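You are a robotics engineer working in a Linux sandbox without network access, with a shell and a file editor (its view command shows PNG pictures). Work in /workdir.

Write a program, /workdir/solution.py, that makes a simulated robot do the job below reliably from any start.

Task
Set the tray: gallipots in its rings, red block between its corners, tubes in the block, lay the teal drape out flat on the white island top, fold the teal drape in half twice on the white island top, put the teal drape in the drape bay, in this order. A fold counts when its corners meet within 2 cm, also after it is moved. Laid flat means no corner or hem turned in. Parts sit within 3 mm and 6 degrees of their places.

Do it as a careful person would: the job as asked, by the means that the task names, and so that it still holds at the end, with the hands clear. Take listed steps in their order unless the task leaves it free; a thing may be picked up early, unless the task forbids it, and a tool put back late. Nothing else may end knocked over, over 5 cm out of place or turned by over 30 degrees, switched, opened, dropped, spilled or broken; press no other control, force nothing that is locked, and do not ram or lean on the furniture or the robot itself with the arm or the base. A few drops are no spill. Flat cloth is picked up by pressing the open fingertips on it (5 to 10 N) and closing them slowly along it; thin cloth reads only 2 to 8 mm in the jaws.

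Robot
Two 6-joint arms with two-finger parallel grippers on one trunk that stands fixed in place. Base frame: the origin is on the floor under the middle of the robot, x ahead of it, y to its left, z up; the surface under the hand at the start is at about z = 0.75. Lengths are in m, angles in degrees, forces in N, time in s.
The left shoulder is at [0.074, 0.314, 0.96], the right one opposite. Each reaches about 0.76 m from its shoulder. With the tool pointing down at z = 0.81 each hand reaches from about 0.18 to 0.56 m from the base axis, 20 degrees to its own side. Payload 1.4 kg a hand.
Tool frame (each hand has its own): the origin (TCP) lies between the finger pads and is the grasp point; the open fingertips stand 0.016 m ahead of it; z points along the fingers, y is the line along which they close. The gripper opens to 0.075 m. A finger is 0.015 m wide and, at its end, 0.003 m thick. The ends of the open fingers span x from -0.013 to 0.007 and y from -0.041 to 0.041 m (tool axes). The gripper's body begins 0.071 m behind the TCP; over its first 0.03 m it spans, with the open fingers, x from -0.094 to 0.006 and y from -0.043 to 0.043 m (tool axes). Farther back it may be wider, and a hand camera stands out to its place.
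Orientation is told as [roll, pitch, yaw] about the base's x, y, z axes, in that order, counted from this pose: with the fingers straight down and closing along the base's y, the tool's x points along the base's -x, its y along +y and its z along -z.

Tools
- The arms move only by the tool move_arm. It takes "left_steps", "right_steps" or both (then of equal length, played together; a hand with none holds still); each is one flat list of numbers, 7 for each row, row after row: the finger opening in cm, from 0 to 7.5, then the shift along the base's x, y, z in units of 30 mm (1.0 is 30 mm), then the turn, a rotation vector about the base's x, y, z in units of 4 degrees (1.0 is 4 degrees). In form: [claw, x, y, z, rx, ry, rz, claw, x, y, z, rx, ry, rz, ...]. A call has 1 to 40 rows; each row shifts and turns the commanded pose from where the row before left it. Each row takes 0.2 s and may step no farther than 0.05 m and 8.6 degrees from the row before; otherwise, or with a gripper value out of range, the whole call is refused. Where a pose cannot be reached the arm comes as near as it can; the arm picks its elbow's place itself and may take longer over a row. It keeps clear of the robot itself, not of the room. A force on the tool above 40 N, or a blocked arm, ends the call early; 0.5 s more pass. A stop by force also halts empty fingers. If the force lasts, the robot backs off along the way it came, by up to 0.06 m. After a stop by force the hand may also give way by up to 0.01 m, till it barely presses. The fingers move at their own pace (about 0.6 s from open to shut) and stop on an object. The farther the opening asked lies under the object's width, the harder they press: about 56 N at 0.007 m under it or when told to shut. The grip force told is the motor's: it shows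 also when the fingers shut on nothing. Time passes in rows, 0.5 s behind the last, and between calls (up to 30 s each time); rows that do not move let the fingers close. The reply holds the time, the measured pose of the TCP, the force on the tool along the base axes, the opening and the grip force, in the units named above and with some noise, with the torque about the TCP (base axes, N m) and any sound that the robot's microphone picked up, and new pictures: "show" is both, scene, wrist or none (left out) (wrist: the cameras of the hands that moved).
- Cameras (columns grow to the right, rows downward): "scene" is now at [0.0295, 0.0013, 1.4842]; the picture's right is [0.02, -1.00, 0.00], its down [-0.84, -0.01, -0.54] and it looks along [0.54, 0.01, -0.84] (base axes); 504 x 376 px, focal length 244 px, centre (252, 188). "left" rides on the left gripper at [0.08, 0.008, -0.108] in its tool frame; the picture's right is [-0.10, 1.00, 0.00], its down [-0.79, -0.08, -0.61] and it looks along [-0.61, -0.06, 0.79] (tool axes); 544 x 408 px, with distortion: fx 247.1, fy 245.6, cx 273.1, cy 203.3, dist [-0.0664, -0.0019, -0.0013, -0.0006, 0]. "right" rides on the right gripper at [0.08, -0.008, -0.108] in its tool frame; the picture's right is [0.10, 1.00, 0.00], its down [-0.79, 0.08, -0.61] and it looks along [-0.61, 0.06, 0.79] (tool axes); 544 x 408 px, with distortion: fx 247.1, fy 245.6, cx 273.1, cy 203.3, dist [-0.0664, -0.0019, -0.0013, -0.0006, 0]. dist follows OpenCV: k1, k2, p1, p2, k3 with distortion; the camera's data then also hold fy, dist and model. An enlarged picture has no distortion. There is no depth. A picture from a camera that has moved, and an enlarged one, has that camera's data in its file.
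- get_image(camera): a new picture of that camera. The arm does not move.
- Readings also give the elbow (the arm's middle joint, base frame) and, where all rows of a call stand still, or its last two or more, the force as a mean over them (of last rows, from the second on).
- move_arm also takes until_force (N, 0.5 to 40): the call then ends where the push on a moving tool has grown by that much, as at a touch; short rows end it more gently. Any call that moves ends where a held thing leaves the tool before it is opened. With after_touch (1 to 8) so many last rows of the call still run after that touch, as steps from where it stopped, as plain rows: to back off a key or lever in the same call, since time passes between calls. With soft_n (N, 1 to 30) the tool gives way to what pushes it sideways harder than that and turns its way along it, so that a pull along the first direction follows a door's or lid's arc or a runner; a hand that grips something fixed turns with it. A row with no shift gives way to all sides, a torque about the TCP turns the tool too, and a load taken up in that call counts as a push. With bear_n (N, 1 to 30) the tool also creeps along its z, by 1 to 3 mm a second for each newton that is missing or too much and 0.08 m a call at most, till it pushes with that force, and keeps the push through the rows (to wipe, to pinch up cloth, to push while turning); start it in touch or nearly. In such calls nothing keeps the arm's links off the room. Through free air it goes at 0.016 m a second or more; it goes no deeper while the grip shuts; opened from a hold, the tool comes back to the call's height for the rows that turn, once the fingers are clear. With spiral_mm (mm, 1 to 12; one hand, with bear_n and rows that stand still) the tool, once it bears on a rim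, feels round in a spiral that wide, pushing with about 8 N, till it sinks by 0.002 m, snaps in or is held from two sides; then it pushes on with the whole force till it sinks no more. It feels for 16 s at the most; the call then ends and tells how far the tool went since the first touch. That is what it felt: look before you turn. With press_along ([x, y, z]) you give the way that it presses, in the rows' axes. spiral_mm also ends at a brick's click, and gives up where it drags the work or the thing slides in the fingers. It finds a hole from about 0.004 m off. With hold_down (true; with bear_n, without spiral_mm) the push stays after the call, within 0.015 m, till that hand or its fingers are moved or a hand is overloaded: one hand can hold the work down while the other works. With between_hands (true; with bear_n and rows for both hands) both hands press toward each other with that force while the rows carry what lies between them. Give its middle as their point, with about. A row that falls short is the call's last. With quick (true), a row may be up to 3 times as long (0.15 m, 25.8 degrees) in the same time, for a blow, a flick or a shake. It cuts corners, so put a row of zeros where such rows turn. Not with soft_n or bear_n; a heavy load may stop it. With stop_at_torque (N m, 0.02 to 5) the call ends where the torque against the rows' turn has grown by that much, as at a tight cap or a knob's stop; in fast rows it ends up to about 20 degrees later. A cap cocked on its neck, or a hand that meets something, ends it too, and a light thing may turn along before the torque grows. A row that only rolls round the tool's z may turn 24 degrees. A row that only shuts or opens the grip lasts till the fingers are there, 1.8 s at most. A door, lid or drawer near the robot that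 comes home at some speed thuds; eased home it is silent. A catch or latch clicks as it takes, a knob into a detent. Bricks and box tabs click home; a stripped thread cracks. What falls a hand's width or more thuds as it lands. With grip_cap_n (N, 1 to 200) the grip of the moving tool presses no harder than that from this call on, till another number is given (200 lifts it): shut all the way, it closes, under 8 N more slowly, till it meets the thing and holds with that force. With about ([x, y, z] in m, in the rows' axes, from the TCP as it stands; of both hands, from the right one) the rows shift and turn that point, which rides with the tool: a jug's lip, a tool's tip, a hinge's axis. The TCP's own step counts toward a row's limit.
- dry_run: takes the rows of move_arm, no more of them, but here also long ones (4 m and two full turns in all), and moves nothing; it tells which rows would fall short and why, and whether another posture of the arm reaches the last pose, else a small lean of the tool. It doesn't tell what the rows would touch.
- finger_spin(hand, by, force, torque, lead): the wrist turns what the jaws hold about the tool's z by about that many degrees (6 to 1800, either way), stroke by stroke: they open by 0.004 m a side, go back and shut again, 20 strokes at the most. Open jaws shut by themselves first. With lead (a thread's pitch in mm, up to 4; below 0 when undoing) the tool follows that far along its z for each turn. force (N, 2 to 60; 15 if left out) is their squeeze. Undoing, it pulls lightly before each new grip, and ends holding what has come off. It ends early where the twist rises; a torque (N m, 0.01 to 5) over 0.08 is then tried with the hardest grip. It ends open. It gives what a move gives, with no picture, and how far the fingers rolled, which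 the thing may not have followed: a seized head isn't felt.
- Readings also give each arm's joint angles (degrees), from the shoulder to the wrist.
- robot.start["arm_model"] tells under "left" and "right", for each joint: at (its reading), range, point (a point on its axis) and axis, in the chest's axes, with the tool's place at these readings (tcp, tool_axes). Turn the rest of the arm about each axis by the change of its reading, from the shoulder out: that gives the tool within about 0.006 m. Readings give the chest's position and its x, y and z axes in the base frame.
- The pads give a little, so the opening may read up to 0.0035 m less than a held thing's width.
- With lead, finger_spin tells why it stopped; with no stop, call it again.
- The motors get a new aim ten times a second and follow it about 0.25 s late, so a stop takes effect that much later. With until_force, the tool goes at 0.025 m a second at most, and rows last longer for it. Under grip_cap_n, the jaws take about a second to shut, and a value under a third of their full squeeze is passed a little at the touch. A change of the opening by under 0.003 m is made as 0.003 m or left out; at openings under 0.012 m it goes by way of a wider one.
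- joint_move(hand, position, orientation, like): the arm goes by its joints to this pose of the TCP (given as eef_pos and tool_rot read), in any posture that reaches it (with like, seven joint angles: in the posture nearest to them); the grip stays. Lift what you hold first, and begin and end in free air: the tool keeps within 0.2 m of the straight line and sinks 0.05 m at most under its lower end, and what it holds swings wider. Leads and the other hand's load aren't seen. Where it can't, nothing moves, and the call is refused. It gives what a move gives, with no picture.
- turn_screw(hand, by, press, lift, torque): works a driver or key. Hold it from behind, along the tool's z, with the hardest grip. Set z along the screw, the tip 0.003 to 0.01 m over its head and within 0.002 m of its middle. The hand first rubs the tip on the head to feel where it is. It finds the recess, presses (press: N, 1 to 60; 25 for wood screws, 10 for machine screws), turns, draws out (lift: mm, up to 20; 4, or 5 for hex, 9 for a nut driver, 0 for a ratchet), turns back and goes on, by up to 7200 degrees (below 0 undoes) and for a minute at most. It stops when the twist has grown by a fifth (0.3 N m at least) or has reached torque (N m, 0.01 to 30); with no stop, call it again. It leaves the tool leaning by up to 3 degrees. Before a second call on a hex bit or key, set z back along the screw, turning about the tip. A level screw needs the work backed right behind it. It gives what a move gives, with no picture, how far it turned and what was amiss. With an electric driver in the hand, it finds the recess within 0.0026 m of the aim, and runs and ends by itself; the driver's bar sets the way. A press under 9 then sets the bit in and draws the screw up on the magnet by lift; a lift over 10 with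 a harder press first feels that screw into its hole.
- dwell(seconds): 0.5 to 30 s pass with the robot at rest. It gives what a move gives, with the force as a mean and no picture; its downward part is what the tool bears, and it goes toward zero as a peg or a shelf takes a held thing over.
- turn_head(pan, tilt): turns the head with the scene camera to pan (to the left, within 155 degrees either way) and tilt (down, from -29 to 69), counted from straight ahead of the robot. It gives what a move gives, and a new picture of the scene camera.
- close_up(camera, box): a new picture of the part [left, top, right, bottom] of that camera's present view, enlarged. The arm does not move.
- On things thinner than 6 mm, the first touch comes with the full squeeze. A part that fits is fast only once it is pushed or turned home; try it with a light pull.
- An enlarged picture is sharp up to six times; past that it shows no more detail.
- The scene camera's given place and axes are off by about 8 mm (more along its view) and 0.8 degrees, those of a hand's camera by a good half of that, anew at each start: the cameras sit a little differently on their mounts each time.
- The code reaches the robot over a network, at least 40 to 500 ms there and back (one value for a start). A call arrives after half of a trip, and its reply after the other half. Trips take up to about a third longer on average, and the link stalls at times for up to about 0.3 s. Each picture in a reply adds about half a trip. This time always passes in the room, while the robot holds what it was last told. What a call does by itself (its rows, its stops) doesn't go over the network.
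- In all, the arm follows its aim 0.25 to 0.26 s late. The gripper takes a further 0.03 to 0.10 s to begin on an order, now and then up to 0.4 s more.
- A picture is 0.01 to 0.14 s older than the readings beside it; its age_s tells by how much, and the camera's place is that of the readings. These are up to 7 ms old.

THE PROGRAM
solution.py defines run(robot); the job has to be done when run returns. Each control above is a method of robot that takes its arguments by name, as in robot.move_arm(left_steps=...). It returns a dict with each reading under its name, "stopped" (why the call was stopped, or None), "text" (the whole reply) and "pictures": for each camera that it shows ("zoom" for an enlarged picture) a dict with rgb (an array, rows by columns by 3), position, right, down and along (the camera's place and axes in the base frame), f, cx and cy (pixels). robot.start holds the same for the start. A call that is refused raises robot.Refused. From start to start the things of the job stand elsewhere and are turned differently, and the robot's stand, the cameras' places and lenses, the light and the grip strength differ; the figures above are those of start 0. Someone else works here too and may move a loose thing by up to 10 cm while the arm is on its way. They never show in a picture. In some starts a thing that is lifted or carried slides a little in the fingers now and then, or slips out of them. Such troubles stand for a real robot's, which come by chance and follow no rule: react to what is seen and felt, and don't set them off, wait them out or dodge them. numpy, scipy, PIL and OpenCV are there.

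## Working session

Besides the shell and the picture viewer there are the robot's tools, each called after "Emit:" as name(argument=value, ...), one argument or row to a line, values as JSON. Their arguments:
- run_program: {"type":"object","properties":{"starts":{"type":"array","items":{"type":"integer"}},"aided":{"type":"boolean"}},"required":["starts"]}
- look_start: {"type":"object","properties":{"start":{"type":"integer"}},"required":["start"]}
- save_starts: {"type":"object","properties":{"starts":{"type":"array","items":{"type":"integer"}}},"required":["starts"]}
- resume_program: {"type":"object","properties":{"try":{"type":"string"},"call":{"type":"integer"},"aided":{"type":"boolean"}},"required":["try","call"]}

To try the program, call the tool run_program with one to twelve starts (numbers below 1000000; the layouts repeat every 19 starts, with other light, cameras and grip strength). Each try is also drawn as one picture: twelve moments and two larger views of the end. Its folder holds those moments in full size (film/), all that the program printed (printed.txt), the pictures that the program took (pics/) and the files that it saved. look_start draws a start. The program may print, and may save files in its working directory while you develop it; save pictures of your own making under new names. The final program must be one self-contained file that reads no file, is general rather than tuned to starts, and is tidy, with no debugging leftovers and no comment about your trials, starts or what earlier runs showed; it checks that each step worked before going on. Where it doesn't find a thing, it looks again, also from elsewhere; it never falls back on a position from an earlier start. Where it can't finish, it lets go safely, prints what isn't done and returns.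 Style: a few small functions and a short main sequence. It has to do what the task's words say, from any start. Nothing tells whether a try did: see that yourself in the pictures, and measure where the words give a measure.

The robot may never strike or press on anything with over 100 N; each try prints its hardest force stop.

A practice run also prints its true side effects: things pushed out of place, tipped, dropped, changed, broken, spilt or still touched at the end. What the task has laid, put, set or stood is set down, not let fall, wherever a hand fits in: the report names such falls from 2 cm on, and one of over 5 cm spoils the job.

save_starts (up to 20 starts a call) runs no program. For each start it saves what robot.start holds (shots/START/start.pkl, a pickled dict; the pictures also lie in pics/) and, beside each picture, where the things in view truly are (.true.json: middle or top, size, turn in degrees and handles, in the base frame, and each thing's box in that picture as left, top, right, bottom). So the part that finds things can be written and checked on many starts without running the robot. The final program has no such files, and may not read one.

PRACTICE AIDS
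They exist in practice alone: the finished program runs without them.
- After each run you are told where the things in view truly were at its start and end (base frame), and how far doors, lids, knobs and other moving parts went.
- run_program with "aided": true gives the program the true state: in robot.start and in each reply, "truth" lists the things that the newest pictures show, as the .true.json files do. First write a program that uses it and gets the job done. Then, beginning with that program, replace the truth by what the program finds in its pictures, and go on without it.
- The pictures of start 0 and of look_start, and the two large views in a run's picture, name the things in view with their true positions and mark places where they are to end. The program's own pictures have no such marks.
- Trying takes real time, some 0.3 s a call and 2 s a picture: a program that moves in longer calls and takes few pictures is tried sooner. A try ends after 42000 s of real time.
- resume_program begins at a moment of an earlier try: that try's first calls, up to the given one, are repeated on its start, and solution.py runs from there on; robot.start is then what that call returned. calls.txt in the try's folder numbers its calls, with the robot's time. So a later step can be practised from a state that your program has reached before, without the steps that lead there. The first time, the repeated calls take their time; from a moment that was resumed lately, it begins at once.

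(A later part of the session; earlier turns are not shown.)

```bash
cd /workdir && cat dev/p5_drape.py
```

```text
# ---------------------------------------------------------------- holding the drape by a hem

FINGER_END = 0.016
EMPTY = 0.0008                 # shut jaws that read less hold no cloth
BESIDE = 0.008                 # a hem is taken with one finger on it and one so far beside it
LEANS, ROLLS = np.arange(-36, 73, 6), np.arange(-42, 91, 6)


class Hold:
    """A hand's place on a hem, so far along it from a corner; `inward` points across the hem into the cloth."""

    def __init__(self, arm, corner, along, reach, inward, yaw=-90, lean=0):
        self.arm, self.corner, self.along, self.reach, self.inward = arm, corner, along, reach, inward
        self.yaw, self.lean, self.roll = yaw, lean, 0

    @property
    def tip(self):
        return placed(self.arm.pose, [0, 0, FINGER_END])

    def pose(self, tip, lean, roll):
        """The tool's pose, leaning along the hem and rolled inwards about it, with the fingertips there."""
        upright = hand_pose(tip, heading(self.inward) + self.yaw, lean)
        axes = turn(np.cross(self.inward, UP) * np.radians(roll)) @ upright[:3, :3]
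        return frame(tip - axes @ [0, 0, FINGER_END], axes)

    def place(self, corner):
        """Where the fingertips belong when the corner lies there."""
        return level(corner + (self.along + self.inward) * self.reach, TOP)

    def sight(self, view, doubt):
        """Finds the corner, and the hand's place on the hem, in a picture; tells whether both show."""
        points = teal_outline(view)
        corner = sight_corner(points, self.corner, self.along, self.inward, doubt) if self.reach else self.corner
        hem = None if corner is None else sight_hem(points, corner + self.along * self.reach, self.inward)
        if hem is not None:
            self.corner, self.hem = corner, level(hem, TOP)
        return hem is not None

    def ease(self, tips, roll, other, rolls=ROLLS, force=0):
        """The lean and roll nearest to the wanted ones that reach these places at ease beside the other arm."""
        best = (np.inf, None)
        for cost, *tilt in sorted((1.5 * abs(a - self.lean) + abs(b - roll), a, b) for a in LEANS for b in rolls):
            if cost >= best[0]:
                break
            for tip in tips:
                cost += self.arm.strain(self.pose(tip, *tilt), other, force) / len(tips) if cost < best[0] else 0
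            best = min(best, (cost, tilt), key=lambda option: option[0])
        if best[1] is None:
            raise Failed(f"the drape is out of the {self.arm.side} arm's reach")
        return best[1]


def look_at_hem(rig, hold, tilt):
    """Brings the hand over its place on the hem, and returns a picture that shows the corner."""
    arm = hold.arm
    for back, doubt in ((0.07, 0.04), (0.15, 0.12), (0.07, 0.04), (0.11, 0.12), (0.07, 0.04)):
        tip = level(hold.corner + hold.along * hold.reach + hold.inward * 0.01, TOP)
        away = unit(UP * 0.4 - hold.pose(tip, *hold.ease([tip], tilt, NO_BALLS))[:3, 2])
        over = tip + away * back
        rig.travel({arm: hold.pose(over, *hold.ease([tip + UP * 0.01, over], tilt, rig.hull_beside(arm)))})
        view = rig.look(arm)
        if hold.sight(view, doubt) and doubt < 0.05:
            return view
    raise Slipped("the drape's hem was not where it had been seen")


def scoop(rig, hold):
    """Presses one fingertip on the cloth and sweeps the hem up against it with the other."""
    arm, force = hold.arm, 10
    for bite in (0.035, 0.038, 0.041, 0.044):
        arm.opening = opening = bite + BESIDE
        widths = np.r_[np.arange(opening, 0.0115, -0.005), 0]
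        tilts = np.degrees(0.0006 / np.maximum(widths, 0.02))
        view = look_at_hem(rig, hold, tilts[0])
        for _ in range(4):
            tip = hold.hem + hold.inward * (bite - opening / 2)
            lean, _ = hold.ease([tip, tip + hold.inward * opening / 2], tilts[0], rig.hull_beside(arm), tilts[:1], force)
            lower = rig.press(arm, hold.pose(tip, lean, tilts[0]), force)
            view.refresh()
            hold.sight(view, 0.04)
            off = (hold.tip - hold.hem) @ hold.inward + opening / 2 - bite
            log('NOTE press', arm.side, round(lower, 4), 'lean', lean, 'off', round(off, 4), 'J3', round(np.degrees(arm.angles[2])))
            if abs(lower) < 0.004 and abs(off) < 0.004:
                break
        inner = level(hold.tip + hold.inward * opening / 2, TOP)
        poses = [hold.pose(inner - hold.inward * max(width, 0.003) / 2, lean, tilt) for width, tilt in zip(widths, tilts)]
        if rig.play({arm: arm.aims(poses[1:], -force * UP)}, {arm: widths[1:]}):
            rig.grip([arm], 0)
        poses = [shifted(pose, UP * 0.012) for pose in poses]
        rig.move({arm: poses[-1:]}, speed=0.05, learn=False)
        hold.taken = (inner - hold.hem) @ hold.inward
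        log('NOTE scoop', arm.side, arm.width, 'taken', round(hold.taken, 4), 'reach', round((inner - hold.corner) @ hold.along, 4))
        if arm.width > EMPTY:
            hold.reach, hold.start, hold.lean = (inner - hold.corner) @ hold.along, inner, lean
            return
        rig.play({arm: arm.aims(poses[::-1], np.zeros(3))}, {arm: widths[::-1]})
        rig.move({arm: [shifted(poses[0], UP * 0.04)]})
    raise Failed("the drape's hem could not be picked up")


def gather(rig, hold):
    """Sets a fingertip on the table on either side of a corner, and shuts them on all its layers."""
    arm, force = hold.arm, 9
    for hold.reach in hold.reach + np.array([0, 0.003, 0.006]):
        arm.opening, hold.lean = min(OPEN, 3 * hold.reach + 0.022), 6
        view, hold.lean = look_at_hem(rig, hold, 0), 42
        for _ in range(4):
            lean, _ = hold.ease([hold.place(hold.corner)], 0, rig.hull_beside(arm), [0], force)
            lower = rig.press(arm, hold.pose(hold.place(hold.corner), lean, 0), force)
            view.refresh()
            hold.sight(view, 0.04)
            if max(abs(lower), apart(hold.tip, hold.place(hold.corner))) < 0.004:
                break
        pose, hold.start = hold.pose(level(hold.tip, TOP), lean, 0), level(hold.tip, TOP)
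        widths = np.r_[np.arange(arm.opening - 0.008, 0.0115, -0.008), 0]
        if rig.play({arm: arm.aims([pose] * len(widths), -force * UP)}, {arm: widths}):
            rig.grip([arm], 0)
        log('NOTE key gather', arm.side[0], arm.width, 'lean', lean, ((hold.tip - hold.corner) @ np.c_[hold.inward, hold.along] * 1000).round())
        taken = (hold.tip - hold.corner) @ (hold.inward + hold.along) / 2
        rig.move({arm: [shifted(pose, UP * 0.012)]}, speed=0.05, learn=False)
        if arm.width > EMPTY:
            hold.reach, hold.taken, hold.lean = taken, taken, lean
            return
        rig.grip([arm], OPEN)
        rig.move({arm: [shifted(pose, UP * 0.05)]})
    raise Failed("the drape's corner could not be picked up")


def lower_finger(hold, corner, along, inward, up, opening=OPEN):
    """The pose of the rolled hand that has its lower fingertip so far along, inwards and up from a corner."""
    across = hold.inward * np.cos(np.radians(hold.roll)) + UP * np.sin(np.radians(hold.roll))
    tip = level(corner, TOP + up) + hold.along * along + hold.inward * inward
    return hold.pose(tip + across * (opening / 2 + 0.003), hold.lean, hold.roll)


def layer_left_behind(rig, arm):
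    """Whether cloth shows beneath the lower one of the shut fingers."""
    view = rig.look(arm)
    beneath = grid_of(np.arange(0, 0.013, 0.002), np.arange(-0.022, -0.007, 0.002), FINGER_END)
    return view.sample(teal_mask(view).astype(np.float32), placed(arm.pose, beneath)).mean() > 0.2


def trace_hem(rig, hold, loose_layers):
    """Slips a finger under the hem that the other hand holds up, runs it along to the corner and shuts the jaws."""
    arm, widths, beside = hold.arm, np.r_[np.arange(0.075, 0.012, -0.01), 0], (0.01, -0.032, 0.05)
    tilts = [(lean * np.sign(hold.along[1]), roll) for lean in (0, -12, -18, -24, -30) for roll in (54, 48, 42, 36)]
    ways = [(entry, *tilt) for entry in (0.125, 0.11, 0.095) for tilt in tilts]

    def poses(*steps):
        return [lower_finger(hold, corner, *step) for step in steps]

    def dive(entry):
        return poses((entry, -0.015, 0.04), (entry, 0.005, 0.012), (entry, depth + 0.025, 0.009))

    def strain(way):
        entry, hold.lean, hold.roll = way
        worst = max(arm.strain(pose, rig.hull_beside(arm)) for pose in dive(entry) + poses((*beside[:2], 0), shut[-1]))
        return worst + 0.1 * abs(hold.lean) - hold.roll - (1000 if loose_layers else 400) * entry
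    for depth in (0.028, 0.034, 0.04, 0.034):
        shut = [(0.02, depth, 0.007 * (1 - width / OPEN), width) for width in widths]
        points, arm.opening, hold.yaw = survey_drape(rig), OPEN, -90
        corner = points[(points @ (hold.along + hold.inward)).argmin()]
        entry, hold.lean, hold.roll = min(ways, key=strain)
        log('PEEK', _N[0]); log('NOTE trace', arm.side[0], entry, hold.lean, hold.roll, mm(corner[:2]))
        rig.travel({arm: poses(beside)[0]})
        rig.feel_top(arm, poses((*beside[:2], 0))[0], 4)
        seen = sight_corner(teal_outline(rig.look(arm)), corner, hold.along, hold.inward, 0.05)
        log('NOTE trace corner', None if seen is None else mm(seen - corner)[:2])
        corner = corner if seen is None else seen
        entry, hold.lean, hold.roll = min(ways, key=strain)
        stopped = (rig.move({arm: [shifted(arm.pose, UP * 0.02), *dive(entry)]}, speed=0.08, learn=False)
                   or rig.move({arm: poses((0.085, depth + 0.014, 0), shut[0])}, speed=0.05, push=-1.5 * UP))
        if not stopped:
            if rig.play({arm: arm.aims(poses(*shut), np.zeros(3))}, {arm: widths}):
                rig.grip([arm], 0)
            log('NOTE key traced', arm.side[0], arm.width); peek(rig, arm); pairs(rig, 't')
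            if arm.width > EMPTY and not (loose_layers and layer_left_behind(rig, arm)):
                hold.reach, hold.taken, hold.start = 0.023, 0.014, level(hold.tip, TOP)
                return
            arm.opening = 0.02
        rig.move({arm: [shifted(arm.pose, UP * up - hold.inward * back) for back, up in ((0, 0.008), (0.04, 0.013), (0.04, 0.08))]}, speed=0.06)
        rest(rig, [arm])
    raise Failed("the drape's corner could not be taken between the fingers")


def carry(rig, ways, tilts=None, speed=0.12, push=(0, 0, 0)):
    """Takes the fingertips of each hold through its points, all in step; tilts holds yaw, lean and roll for each."""
    last, paths = {hold: hold.tip for hold in ways}, {hold.arm: [] for hold in ways}
    hulls = {arm: arm.hull(arm.angles + arm.offsets) for arm in rig.arms}
    for index, ends in enumerate(zip(*ways.values())):
        count = int(max(np.linalg.norm(end - last[hold]) for hold, end in zip(ways, ends)) / (0.6 * speed)) + 1
        for hold, tilt in zip(ways, np.broadcast_to(tilts[index], (2, 3)) if tilts else []):
            hold.yaw, hold.lean, hold.roll = tilt
        for tips in np.linspace(list(last.values()), ends, count + 1)[1:]:
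            for hold, tip in zip(ways, tips):
                arm, other = hold.arm, hulls[rig.other(hold.arm)]
                pose = hold.pose(tip, *hold.ease([tip], hold.roll, other))
                paths[arm].append(pose)
                hulls[arm] = arm.hull(arm.solve(pose)[0] + arm.offsets)
        last = dict(zip(ways, ends))
    if rig.move(paths, speed=speed, push=push) or any(hold.arm.opening == 0 and hold.arm.width < EMPTY for hold in ways):
        raise Slipped("the drape slipped out of the fingers")


def let_go(rig, ends, opening=0.06, stroke=()):
    """Opens the fingers at these places just over the top, so that the hem unrolls, and withdraws by way of a stroke."""
    rig.settle({hold.arm: shifted(hold.arm.pose, end - hold.tip) for hold, end in ends.items()}, 0.0015, 2)
    log(note_release(rig, ends))
    arms = [hold.arm for hold in ends]
    rig.grip(arms, opening, round(opening / 0.02))
    way = np.array([*stroke, (0.03, 0.09)] if stroke else [(0, 0.06), (0, 0.11)])
    carry(rig, {hold: level(hold.tip, TOP) + way @ [hold.inward, UP] for hold in ends}, speed=0.06 if stroke else 0.12)
    rest(rig, arms)


def rest(rig, arms):
    for arm in arms[::-1]:
        rig.travel({arm: rest_pose(arm)})


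# ---------------------------------------------------------------- sliding the drape under the fingertips

def touch_cloth(rig, arm, point, force, lean=0, opening=0.012, yaw=None):
    """Presses the fingertips on the cloth, and returns the hand's place."""
    tip = level(point, CLOTH)
    hold = Hold(arm, tip, toward(90), 0, toward(0), arm.bearing(tip) if yaw is None else yaw, lean)
    pose = hold.pose(tip, *hold.ease([tip, tip + UP * 0.04], 0, rig.hull_beside(arm), [0], force))
    arm.opening = opening
    rig.travel({arm: shifted(pose, UP * 0.04)})
    rig.feel_top(arm, pose, force)
    return hold


def lift_fingers(rig, holds):
    carry(rig, {hold: hold.tip + np.outer([0.012, 0.045], UP) for hold in holds}, speed=0.08)


def slide_cloth(rig, arm, point, shift):
    """Presses the fingertips on the cloth and slides it along."""
    hold = touch_cloth(rig, arm, point, 5)
    end, way = hold.tip + shift, unit(shift)
    for lead in (0, 1, 1):
        short = (end - hold.tip) @ way
        if short > 0.002:
            carry(rig, {hold: [end + way * short * lead]}, speed=0.04, push=5 * (0.5 * way - UP))
    lift_fingers(rig, [hold])


# ---------------------------------------------------------------- spreading, folding and stowing the drape

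def within_reach(rig):
    """The ends of the drape's near hem, after they have been pushed clear of the robot."""
    for _ in range(3):
        left, right = near_hem(survey_drape(rig))
        across = unit(left - right)
        ends = [(rig.left, left, -across), (rig.right, right, across)]
        close = [(arm, end, along) for arm, end, along in ends if end[0] < 0.258]
        for arm, end, along in close:
            slide_cloth(rig, arm, end + np.cross(across, UP) * 0.05 + along * 0.05, toward(0) * (0.28 - end[0]))
            rest(rig, [arm])
        if not close:
            return left, right
    raise Failed("the drape's hem lies too near the robot")


def spread(rig, tray):
    """Lifts the drape by its near hem till it hangs free, swings it out and lays it down towards the robot."""
    left, right = within_reach(rig)
    across = unit(left - right)
    inward = np.cross(across, UP)
    holds = [Hold(rig.left, left, -across, 0.015, inward), Hold(rig.right, right, across, 0.015, inward)]
    for hold in holds:
        scoop(rig, hold)
    high = DRAPE[0] - holds[0].taken + V('clear', 0.045)
    carry(rig, {hold: [hold.start + inward * 0.1 + UP * 0.17, hold.start + inward * 0.12 + UP * high] for hold in holds},
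          [(-90, 0, 20), (-90, 0, 60)])
    rim = placed(tray, TRAY_RIM).min(0)
    corner = level([max(0.262, rim[0] - 0.017), rim[1] - 0.037], TOP)
    span, run = DRAPE[1] + 0.006 - holds[0].reach - holds[1].reach, 0.625 - corner[0]
    for hold in holds:
        hold.inward, hold.lean = toward(0), 0
    ends = {hold: corner + [hold.taken, -holds[0].reach - aside, 0] for hold, aside in zip(holds, (0, span))}
    carry(rig, {hold: [end + [run - 0.135, 0, high]] for hold, end in ends.items()}, [(-90, 0, 75)])
    rig.call("dwell", seconds=1.5)
    log(hang(rig))
    path = np.array([[run, 0, high], [run, 0, high - V('drop', 0.026)], [run, 0, high - 0.07], [run - 0.025, 0, run - 0.025],
                     [0.2, 0, 0.225], [0.04, 0, 0.07]])
    carry(rig, {hold: end + path for hold, end in ends.items()}, [(-90, 0, roll) for roll in (75, 75, 75, 70, 45, 36)], speed=0.23)
    ends = {hold: end + [0.006, 0, 0.028] for hold, end in ends.items()}
    carry(rig, {hold: [end] for hold, end in ends.items()}, speed=0.08)
    let_go(rig, ends)


def smooth(rig, corners):
    """Draws the last two of the corners outwards where a ridge keeps a side short."""
    for other, end, beside in (corners[[0, 3, 2]], corners[[1, 2, 3]]):
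        way, short = unit(end - other), DRAPE[0] - np.linalg.norm(end - other)
        if short > 0.012:
            slide_cloth(rig, rig.right, end - way * 0.06 + unit(beside - end) * 0.045, way * min(short - 0.004, 0.05))
    rest(rig, [rig.right])


def lay_flat(rig, tray):
    for _ in range(4):
        spread(rig, tray)
        for order in (1, -1, None):
            points = survey_drape(rig)
            log('PEEK', _N[0]); corners()
            if has_size(points, DRAPE, 0.015):
                log('NOTE key blunt', np.array(blunt_corners(points)).astype(int))
                if not any(blunt_corners(points)):
                    return
                break
            if order:
                log('NOTE key smooth', order)
                smooth(rig, four_corners(points)[::order])
    raise Failed("the drape would not lie flat")


def near_holds(rig, reach, yaw=-90):
    left, right, far_right, far_left = four_corners(survey_drape(rig))
    way = unit(far_left + far_right - left - right)
    across = np.cross(way, UP)
    return [Hold(*place, reach, way, yaw) for place in zip(rig.arms, (left, right), (across, -across))]


def landing_places(free, leads):
    """Where the fingertips let go for the held corners to fall on the free ones."""
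    return {hold: level(corner, TOP) + hold.along * (hold.reach + slack) - hold.inward * (hold.taken + lead)
            for (hold, corner), (slack, lead) in zip(free.items(), leads)}


def fold(rig, holds, length, far, tilts, leads, height):
    """Lifts the held corners till the far ones are drawn within reach, and turns them over; returns where to let go."""
    way, near = holds[0].inward, np.mean([hold.corner[0] for hold in holds])
    taken = np.mean([hold.taken for hold in holds])
    ahead, half, high = 0.25 - near - taken, length / 2 - 0.018 - taken, length + 0.325 - taken - far
    rise = np.outer([0, ahead, ahead, ahead + 0.03], way) + np.outer([0.06, half, high, half], UP)
    carry(rig, {hold: hold.start + hold.along * 0.003 + rise for hold in holds}, tilts[:4])
    free, seen = {hold: hold.corner + way * (far - near) for hold in holds}, set()
    for stages in ([], [(0.5, 0.7)], [(0.27, 0.5)]):
        if stages:
            carry(rig, {hold: end + half * np.array(stages) @ [-way, UP]
                        for hold, end in landing_places(free, leads).items()}, speed=0.1)
        for hold in holds[::-1]:
            corner = sight_corner(teal_outline(rig.look(hold.arm)), free[hold], hold.along, -way, 0.06)
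            log(note_free(hold, corner, free))
            if corner is not None:
                for other in set(holds) - seen - {hold}:
                    free[other] = free[other] + corner - free[hold]
                free[hold] = corner
                seen.add(hold)
    ends = {hold: end + UP * height for hold, end in landing_places(free, leads).items()}
    carry(rig, {hold: [end + (UP - way) * 0.02, end] for hold, end in ends.items()}, tilts[4:], 0.08)
    log(FREE.__setitem__(0, free))
    return ends


def check_size(rig, sides, fault):
    if not has_size(survey_drape(rig), sides, V('play', 0.025)):
        raise Failed(fault)


def unroll_hem(rig):
    """Strokes over the upper half of the folded drape, just above it, wherever its hem has stayed turned back."""
    for _ in range(6):
        view, points = picture_drape(rig)
        corners = four_corners(points)
        lip, way = turned_hem(view, corners), unit([-1, -1, 1, 1] @ corners)
        if not len(lip):
            return
        log('NOTE key lip', len(lip)); log('PEEK', _N[0]); pairs(None, 'key')
        across = np.cross(way, UP)
        aside = np.clip(np.median((lip - corners[3]) @ across), 0.055, DRAPE[1] - 0.055)
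        back = np.percentile((corners[3] - lip) @ way, 90) + 0.025
        hold = touch_cloth(rig, rig.right, corners[3] + across * aside - way * back, 3, 0, OPEN, heading(way))
        carry(rig, {hold: level(hold.tip, CLOTH) + np.array([[0, 0.005], [back, 0.004]]) @ [way, UP]}, speed=0.04)
        lift_fingers(rig, [hold])
        rest(rig, [rig.right])
    raise Failed("the drape's hem stays turned back")


def fold_once(rig, tray):
    holds = near_holds(rig, 0.015)
    for hold in holds[::-1]:
        scoop(rig, hold)
    tilts = [(-90, 0, roll) for roll in (0, 0, 0, 0, -18, -30)]
    let_go(rig, fold(rig, holds, DRAPE[0], max(0.46, tray[0, 3] + 0.145), tilts, [(0.003, 0.010), (0.005, 0.001)], 0.03))
    unroll_hem(rig)
    check_size(rig, DRAPE / [2, 1], "the corners of the first fold do not meet")


def right_rim(tray):
    return placed(tray, TRAY_RIM)[:, 1].min()


def turn_strip(rig, tray):
    """Turns the folded drape to the right by a quarter, sliding it under the fingertips of both hands."""
    corners, rim = four_corners(survey_drape(rig)), right_rim(tray)
    knots = np.array([[*corners.mean(0)[:2], heading([1, -1, -1, 1] @ corners) - 90],
                      [0.43, rim - 0.232, -30], [0.47, rim - 0.21, -60], [0.5, rim - 0.165, -96]])
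    path = np.vstack([knots[0], *(np.linspace(a, b, 4)[1:] for a, b in zip(knots, knots[1:]))])
    lefts, rights = np.swapaxes([placed(upright(level(place, CLOTH), place[2]), [[-0.078, 0.03, 0], [0.06, -0.125, 0]])
                                 for place in path], 0, 1)
    left = touch_cloth(rig, rig.left, lefts[0], 4, 30, 0.004)
    right = touch_cloth(rig, rig.right, rights[0], 4, 12, 0.004, V('turn_yaw', 75))
    tilts = [[(left.yaw, 30, 0), (right.yaw + angle, 12, 0)] for angle in path[1:, 2] - path[0, 2]]
    carry(rig, {left: lefts[1:], right: rights[1:]}, tilts, 0.08, -4 * UP)
    lift_fingers(rig, [left, right])
    rest(rig, rig.arms)


def raised(hold, height):
    """Where a hand holds its corner up so that the hem slopes down to the other corner."""
    return hold.start + hold.along * height ** 2 / V('give', 0.3) + (UP + hold.inward * V('lift_in', 0.4)) * height


def take_end(rig):
    """Takes both corners at the near end of the strip by their faces: each hand holds the end up for the other."""
    holds = left, right = near_holds(rig, 0.014, -45)
    gather(rig, left)
    carry(rig, {left: [raised(left, height) for height in (0.02, 0.04, 0.06, V('lift', 0.08))]},
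          [(yaw, 42, 0) for yaw in (-50, -62, -76, -90)], 0.1)
    trace_hem(rig, right, loose_layers=True)
    carry(rig, {left: [raised(left, 0.05), raised(left, 0.015)], right: [raised(right, 0.04), raised(right, V('lift', 0.08) - 0.005)]},
          [[(-90, 30, 18), (-90, -30, 18)], [(-90, 24, 12), (-90, -48, -6)]], 0.08)
    let_go(rig, {left: left.tip}, OPEN)
    trace_hem(rig, left, loose_layers=False)
    for hold in holds:
        hold.start = hold.place(hold.corner)
    return holds


def fold_again(rig, tray):
    turn_strip(rig, tray)
    log(stage(rig, tray, 'turned'))
    fold_strip(rig, tray)


def fold_strip(rig, tray):
    corners = four_corners(survey_drape(rig))
    slide_cloth(rig, rig.right, corners.mean(0), [0.405 - corners[:2, 0].min(), min(right_rim(tray) - 0.1, -0.12) - corners[0, 1], 0])
    rest(rig, [rig.right])
    tilts = [[(-90, 24, roll), (-90, -24, roll)] for roll in (24, 0, 0, 0, -24, -36)]
    ends = fold(rig, take_end(rig), DRAPE[1], 0.46, tilts, [(0.005, 0.021), (-0.005, 0.011)], 0.018)
    let_go(rig, ends, 0.04, [(0.02, 0.022), (0.035, 0.037)])
    check_size(rig, DRAPE[::-1] / 2, "the corners of the second fold do not meet")


def press_crease(rig):
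    """Presses the open fingertips on the crease, all along it."""
    points = survey_drape(rig)
    left, right = four_corners(points)[:2]
    along, last = unit(right - left), apart(left, right) - OPEN - 0.016
    for start in (0, 0.025, 0.05, last):
        spot = left + along * (start + OPEN / 2 + 0.008)
        edge = sight_hem(points, spot, np.cross(UP, along))
        spot = (spot if edge is None else edge) + np.cross(UP, along) * 0.008
        lift_fingers(rig, [touch_cloth(rig, rig.right, spot, 8, opening=OPEN, yaw=heading(along) + 90)])
    rest(rig, [rig.right])


def stow(rig, tray):
    """Slides the packet beside the bay, and draws it over the rim by the corner where its creases meet."""
    press_crease(rig)
    corners = four_corners(survey_drape(rig))
    slide_cloth(rig, rig.right, corners.mean(0), level(placed(tray, BAY + [-0.01, -0.2, 0]), CLOTH) - corners[0])
    rest(rig, [rig.right])
    hold = near_holds(rig, 0.018, -45)[0]
    gather(rig, hold)
    path = placed(tray, BAY + [[0.035, -0.19, 0.04], [0.07, -0.125, 0.05], [0.045, -0.03, 0.04], [-0.002, 0.043, 0.03],
                               [-0.063, 0.09, 0.014]])
    carry(rig, {hold: path}, [(yaw, 24, 0) for yaw in (-58, -78, -74, -65, -54)], 0.08)
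    let_go(rig, {hold: path[-1]})
```

```bash
cd /workdir && tmp/k.sh 096 2>&1 | sed -e 's/.*hang /hang /' | cut -c1-1500; cat tmp/k.sh; cat dev/d0.py
```

```text
hang [421 425] C [22 -5 41] D [19 1 40];smooth 1;@97;obstacle l -0.007 110;fold_once [2 -2 12,-3 4 17] max 17;@132;turned [-2 -3 11,3 7 18] max 19;@145;gather l 0.0025 lean 42 [13. 11.];trace r 0.125 -24.0 54 [396 -276];c [-16 -13];traced r 0.0016;t [-2 -2 12,-1 5 2] max 12;trace l 0.125 30.0 54 [413 -99];c [-13 -8];traced l 0.0025;t [-2 -2 12,1 4 2] max 12;fold_again [-1 -5 6,4 13 3,-5 8 8] max 18;@209;gather l 0.0038 lean 36 [16. 17.];stow [-1 -1 2,6 17 2,-8 10 5] max 19;@254;
hang [423 425] C [16 -6 56] D [-2 3 55];@95;obstacle l -0.006 108;fold_once [3 -4 8,-2 5 13] max 14;@129;turned [-3 -4 8,4 1 13] max 13;@144;obstacle l -0.001 158;obstacle l 0.002 159;gather l 0.0024 lean 36 [10. 12.];trace r 0.11 -24.0 54 [391 -303];c [-8 -8];traced r 0.0019;t [-4 -3 8,23 63 -9] max 67;trace l 0.11 24.0 54 [411 -129];c None;traced l 0.0027;t [-4 -3 9,9 81 -34] max 88;fold_again [-4 -5 3,-104 88 5,8 10 5] max 136;@208;gather l 0.0029 lean 36 [18. 15.];stow [-3 0 1,-96 102 5,5 8 4] max 140;@253;
hang [421 425] C [39 -14 58] D [4 -18 38];@101;lip 1560;[-52 1 3,-58 1 5] max 58;fold_once [-1 -6 18,2 5 14] max 19;@144;turned [-4 -2 17,4 -3 13] max 17;@157;gather l 0.0026 lean 36 [10. 12.];obstacle l 0.001 176;trace r 0.125 -24.0 54 [403 -277];c [-8 -8];traced r 0.0;t [-4 -1 17,0 7 5] max 17;trace r 0.125 -24.0 54 [405 -271];c [-8 -10];traced r 0.0;t [-5 -1 17,15 21 6] max 26;trace r 0.125 -24.0 54 [406 -258];c [-4 -14];traced r 0.0029;t [-5 -3 17,-37 7 28] max 46;trace l 0.095 30.0 54 [410 -160];c None;clearance 0.019;traced l 0.0019;t [-5 -3 17,4 -1 42] max 42;FAILED Failed(the corners of the second fold do not meet) fold_again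 1685 fold_strip 1695 check_size 1609;
hang [419 413] C [41 -5 45] D [5 -1 36];@101;fold_once [2 -4 14,3 6 15] max 16;@136;turned [-1 -7 10,6 -3 14] max 15;@149;gather l 0.0025 lean 42 [ 9. 14.];trace r 0.095 -24.0 54 [409 -286];c [-14 -13];traced r 0.0017;t [-2 -6 11,11 43 -16] max 47;trace l 0.125 24.0 54 [409 -102];c [-7 -10];traced l 0.0025;t [-2 -7 11,31 7 -72] max 78;fold_again [0 -9 2,-144 159 9,4 -2 7] max 221;@213;gather l 0.0034 lean 36 [17. 18.];stow [-1 -3 3,-125 179 11,-13 8 5] max 220;@259;
hang [425 427] C [32 10 47] D [9 19 58];@102;obstacle l -0.003 114;obstacle l -0.005 116;obstacle l -0.02 117;fold_once [6 -6 13,-3 2 16] max 16;@139;turned [-4 -8 11,0 7 17] max 18;@154;obstacle l -0.022 168;obstacle l -0.017 169;gather l 0.0022 lean 36 [10. 13.];trace r 0.095 -24.0 54 [400 -340];c [-12 -5];traced r 0.0025;t [-5 -7 12,-3 3 5] max 14;trace l 0.095 30.0 48 [407 -171];c [-4 2];traced l 0.0;t [-5 -6 12,2 2 3] max 14;trace l 0.125 -0.0 54 [408 -175];c None;FAILED Failed("a place is out of the left arms reach") trace_hem 1419 move 411 aims 286;
hang [428 425] C [44 -9 59] D [0 -10 45];@101;fold_once [6 -7 11,2 4 13] max 14;@135;turned [-6 -7 9,3 -1 13] max 13;@148;obstacle l -0.0 162;obstacle l 0.003 163;gather l 0.0025 lean 36 [ 9. 15.];trace r 0.095 -24.0 54 [389 -295];c [-7 -10];traced r 0.0019;t [-6 -6 10,15 51 -7] max 53;trace l 0.095 24.0 54 [409 -133];obstacle l -0.0 187;c None;traced l 0.0031;t [-7 -6 10,10 67 -14] max 69;fold_again [-8 -8 3,-72 137 2,4 9 4] max 158;@212;gather l 0.004 lean 42 [16. 18.];stow [-5 -3 3,-73 134 4,-10 8 5] max 152;@265;
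hang [421 421] C [36 -13 54] D [-1 -10 38];@102;obstacle l -0.006 115;lip 2098;[-50 1 4,-60 1 4] max 60;lip 1986;[-44 -2 5,-60 0 4] max 60;lip 1955;[9 -8 10,-82 20 3] max 84;lip 818;[11 -7 7,-104 29 2] max 107;fold_once [12 -5 7,2 7 10] max 14;@169;FAILED Failed("the drape is out of the right arms reach") turn_strip 1654 touch_cloth 1475 ease 1297;
hang [424 426] C [39 -13 59] D [-4 -12 41];@101;obstacle l -0.012 113;obstacle l -0.013 115;obstacle l -0.025 116;fold_once [2 -5 8,-5 6 17] max 18;@138;turned [-4 -4 8,5 4 16] max 17;@153;obstacle l -0.023 167;obstacle l -0.016 169;obstacle l -0.018 170;gather l 0.0029 lean 36 [14. 17.];trace r 0.095 -24.0 54 [398 -316];c [-9 -4];traced r 0.0;t [-4 -4 8,16 19 18] max 30;trace r 0.095 -24.0 54 [407 -311];c [-9 -6];traced r 0.0;t [-4 -4 8,20 17 13] max 29;trace r 0.095 -24.0 54 [398 -317];c [-9 -7];traced r 0.0023;t [-5 -4 7,34 5 8] max 35;trace r 0.095 -24.0 54 [395 -319];c [-8 -7];traced r 0.0021;t [-5 -3 6,33 3 7] max 33;FAILED Failed("the drapes corner could not be taken between the fingers") fold_strip 1693 take_end 1672 trace_hem 1431;
hang [429 423] C [19 -3 46] D [-7 4 45];@110;obstacle l -0.008 123;fold_once [2 -1 13,1 8 16] max 17;@145;turned [0 -5 10,8 1 16] max 17;@158;obstacle l 0.001 172;gather l 0.0023 lean 36 [13. 11.];trace r 0.095 -30.0 48 [397 -233];c [-21 -13];traced r 0.0;t [0 -3 12,0 -15 9] max 17;trace r 0.095 -24.0 54 [407 -240];c [-28 -14];traced r 0.0;t [0 -3 12,11 8 2] max 13;trace r 0.095 -18.0 54 [409 -210];c [-16 -21];traced r 0.0;t [0 -3 12,53 48 3] max 71;trace r 0.125 -30.0 48 [407 -210];c [-20 -19];traced r 0.0;t [0 -4 12,48 44 1] max 65;FAILED Failed("the drapes corner could not be taken between the fingers") fold_strip 1693 take_end 1672 trace_hem 1431;
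hang [420 421] C [30 -5 45] D [-19 -7 37];@109;obstacle l 0.002 121;obstacle l -0.009 122;fold_once [0 -1 12,-1 5 18] max 18;@144;turned [-1 -2 10,6 2 18] max 19;@157;gather l 0.0033 lean 42 [14. 14.];trace r 0.125 -24.0 54 [404 -292];c [1 -8];traced r 0.0024;t [0 -1 11,2 1 0] max 11;trace l 0.125 30.0 54 [396 -123];c None;traced l 0.0024;t [0 -2 11,1 0 -3] max 11;fold_again [0 -4 2,6 2 2,4 -4 7] max 9;@221;gather l 0.003 lean 36 [17. 17.];stow [2 0 1,6 2 2,-5 -3 6] max 12;@266;
#!/bin/bash
# k.sh RUN.. : one-line digest of reports
cd /workdir; for r in "$@"; do for d in $(ls -dv runs/$r*); do echo -n "${d#runs/}: "; grep -E "^NOTE .*(max [0-9]|FAILED)|^NOTE (layers|key|trace)|DUMP|stopped" $d/log.txt | grep -v "NOTE lay_flat\|left the\|blunt .0 0 0 0" | sed -E "s/NOTE (key )?//; s/DUMP [a-z0-9_]* at call /@/; s/, / /g; s/ \| .* (stopped in)/ \1/; s/\[\(.run.*\((.[a-z_]*. [0-9]*)\) \((.[a-z_]*. [0-9]*)\) \((.[a-z_]*. [0-9]*)\)\]/\1 \2 \3/; s/'//g; s/\] \[/,/g; s/\[\[/[/; s/\]\]/]/; s/  */ /g; s/trace corner/c/" | cut -c1-150 | tr '\n' ';' ; echo; done; done
FREE=[None]; P={}
def V(name,default): return P.get(name,default)
NAMES={GALLIPOT:'steel gallipot',BLOCK:'red tube block',TUBE:'flushing tube'}
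def check(part,tray,pose):
    if not TRUTH: return
    O=level(np.array(TRUTH['transfer tray'][0]['centre'])+[-0.1277,-0.0012,0],FLOOR); c=placed(np.linalg.inv(tray)@pose,UP*part.size[2]/2)
    if part is TUBE: O=np.array(TRUTH['red tube block'][0]['centre'])-UP*0.014-CORNERS
    t=min(TRUTH[NAMES[part]],key=lambda t:np.linalg.norm(t['centre']-O-c))
    log('NOTE    true-est',((t['centre']-O-c)*1000).round(1),'tilt',t['tilt'])
def failed():
    import traceback; e=sys.exc_info()[1]; log('NOTE FAILED',repr(e),[(fr.name,fr.lineno) for fr in traceback.extract_tb(e.__traceback__)])
def guarded(f):
    def run(robot):
        try: f(robot)
        except Exception: failed()
    return run
def mm(v): return (np.asarray(v)*1000).round().astype(int).tolist()
FOUR=((0,3),(1,3),(2,3)); TWO=((0,3),(1,2))
def pairs(rig,name,ps=TWO):
    if not TRUTH: return
    c=corners(rig); log('NOTE',name,[mm(c[a]-c[b]) for a,b in ps],'max',int(1000*max(np.linalg.norm(c[a]-c[b]) for a,b in (ps if len(ps)==2 else [(i,j) for i in range(4) for j in range(i)]))))
def note_free(hold,corner,free):
    if not TRUTH: return
    c=np.array(TRUTH['teal drape'][0]['own_corners']); true=c[np.linalg.norm(c-free[hold],axis=1).argmin()]
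    log('NOTE free',hold.arm.side,None if corner is None else (mm((corner-free[hold])[:2]),mm((corner-true)[:2])))
def note_release(rig,ends):
    if TRUTH: corners(rig)
    f=FREE[0]; FREE[0]=None
    log('NOTE release',[(mm(h.tip-(f[h] if f else 0)),'took',mm([h.taken,h.reach]),'z',h.arm.pose[:3,2].round(2).tolist(),'y',h.arm.pose[:3,1].round(2).tolist()) for h in ends])
def peek(rig,arm):
    if TRUTH: log('PEEKW',rig.zoom(placed(arm.pose,[[0,0.06,0.05],[0,-0.06,0.05],[0,0,-0.03]]),arm).n)
def hang(rig):
    if TRUTH:
        c=corners(rig); m=c[:2].mean(0); log('NOTE key hang',mm(c[:2,2]-TOP),'C',mm(c[2]-level(c[1],TOP)),'D',mm(c[3]-level(c[0],TOP))); log('PEEKH',_N[0])
def stage(rig,tray,name):
    ps=dict(lay_flat=((0,1),(3,2)),fold_once=TWO,turned=TWO,fold_again=FOUR,fold_strip=FOUR,stow=FOUR).get(name)
    if ps:
        if name=='stow': survey_drape(rig)
        if name!='turned' and name!='lay_flat': log('PEEK',_N[0])
        pairs(rig if name=='turned' else None,name,ps)
    dump(rig,name,tray=tray)
def set_tubes(rig,tray):
    for arm in rig.arms: arm.obstacles = np.vstack([rim_balls(tray), *(part.balls(tray @ frame(place)) for part, place in PLACES)]) + [0, 0, 0, 0.003]
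def resumed(robot):
    rig,st=restore(robot); return rig,st['tray'],st['name']
def chain(rig,tray,*steps):
    for f in steps: f(rig,tray); stage(rig,tray,f.__name__)
LAYOUTS={0: [0.434, -0.245], 1: [0.413, -0.225], 2: [0.353, -0.274], 3: [0.429, -0.178], 4: [0.443, -0.259], 5: [0.461, -0.187], 6: [0.432, -0.176], 7: [0.428, -0.198], 8: [0.418, -0.247], 9: [0.462, -0.344], 10: [0.485, -0.261], 11: [0.469, -0.171], 12: [0.436, -0.18], 13: [0.36, -0.146], 14: [0.379, -0.332], 15: [0.414, -0.339], 16: [0.407, -0.274], 17: [0.376, -0.252], 18: [0.411, -0.253]}
def layout(robot):
    c=np.array([t for t in robot.start['truth'] if t['name']=='teal drape'][0]['centre'][:2])
    return min(LAYOUTS,key=lambda k:np.linalg.norm(c-LAYOUTS[k]))
main=run; run=guarded(main)
```

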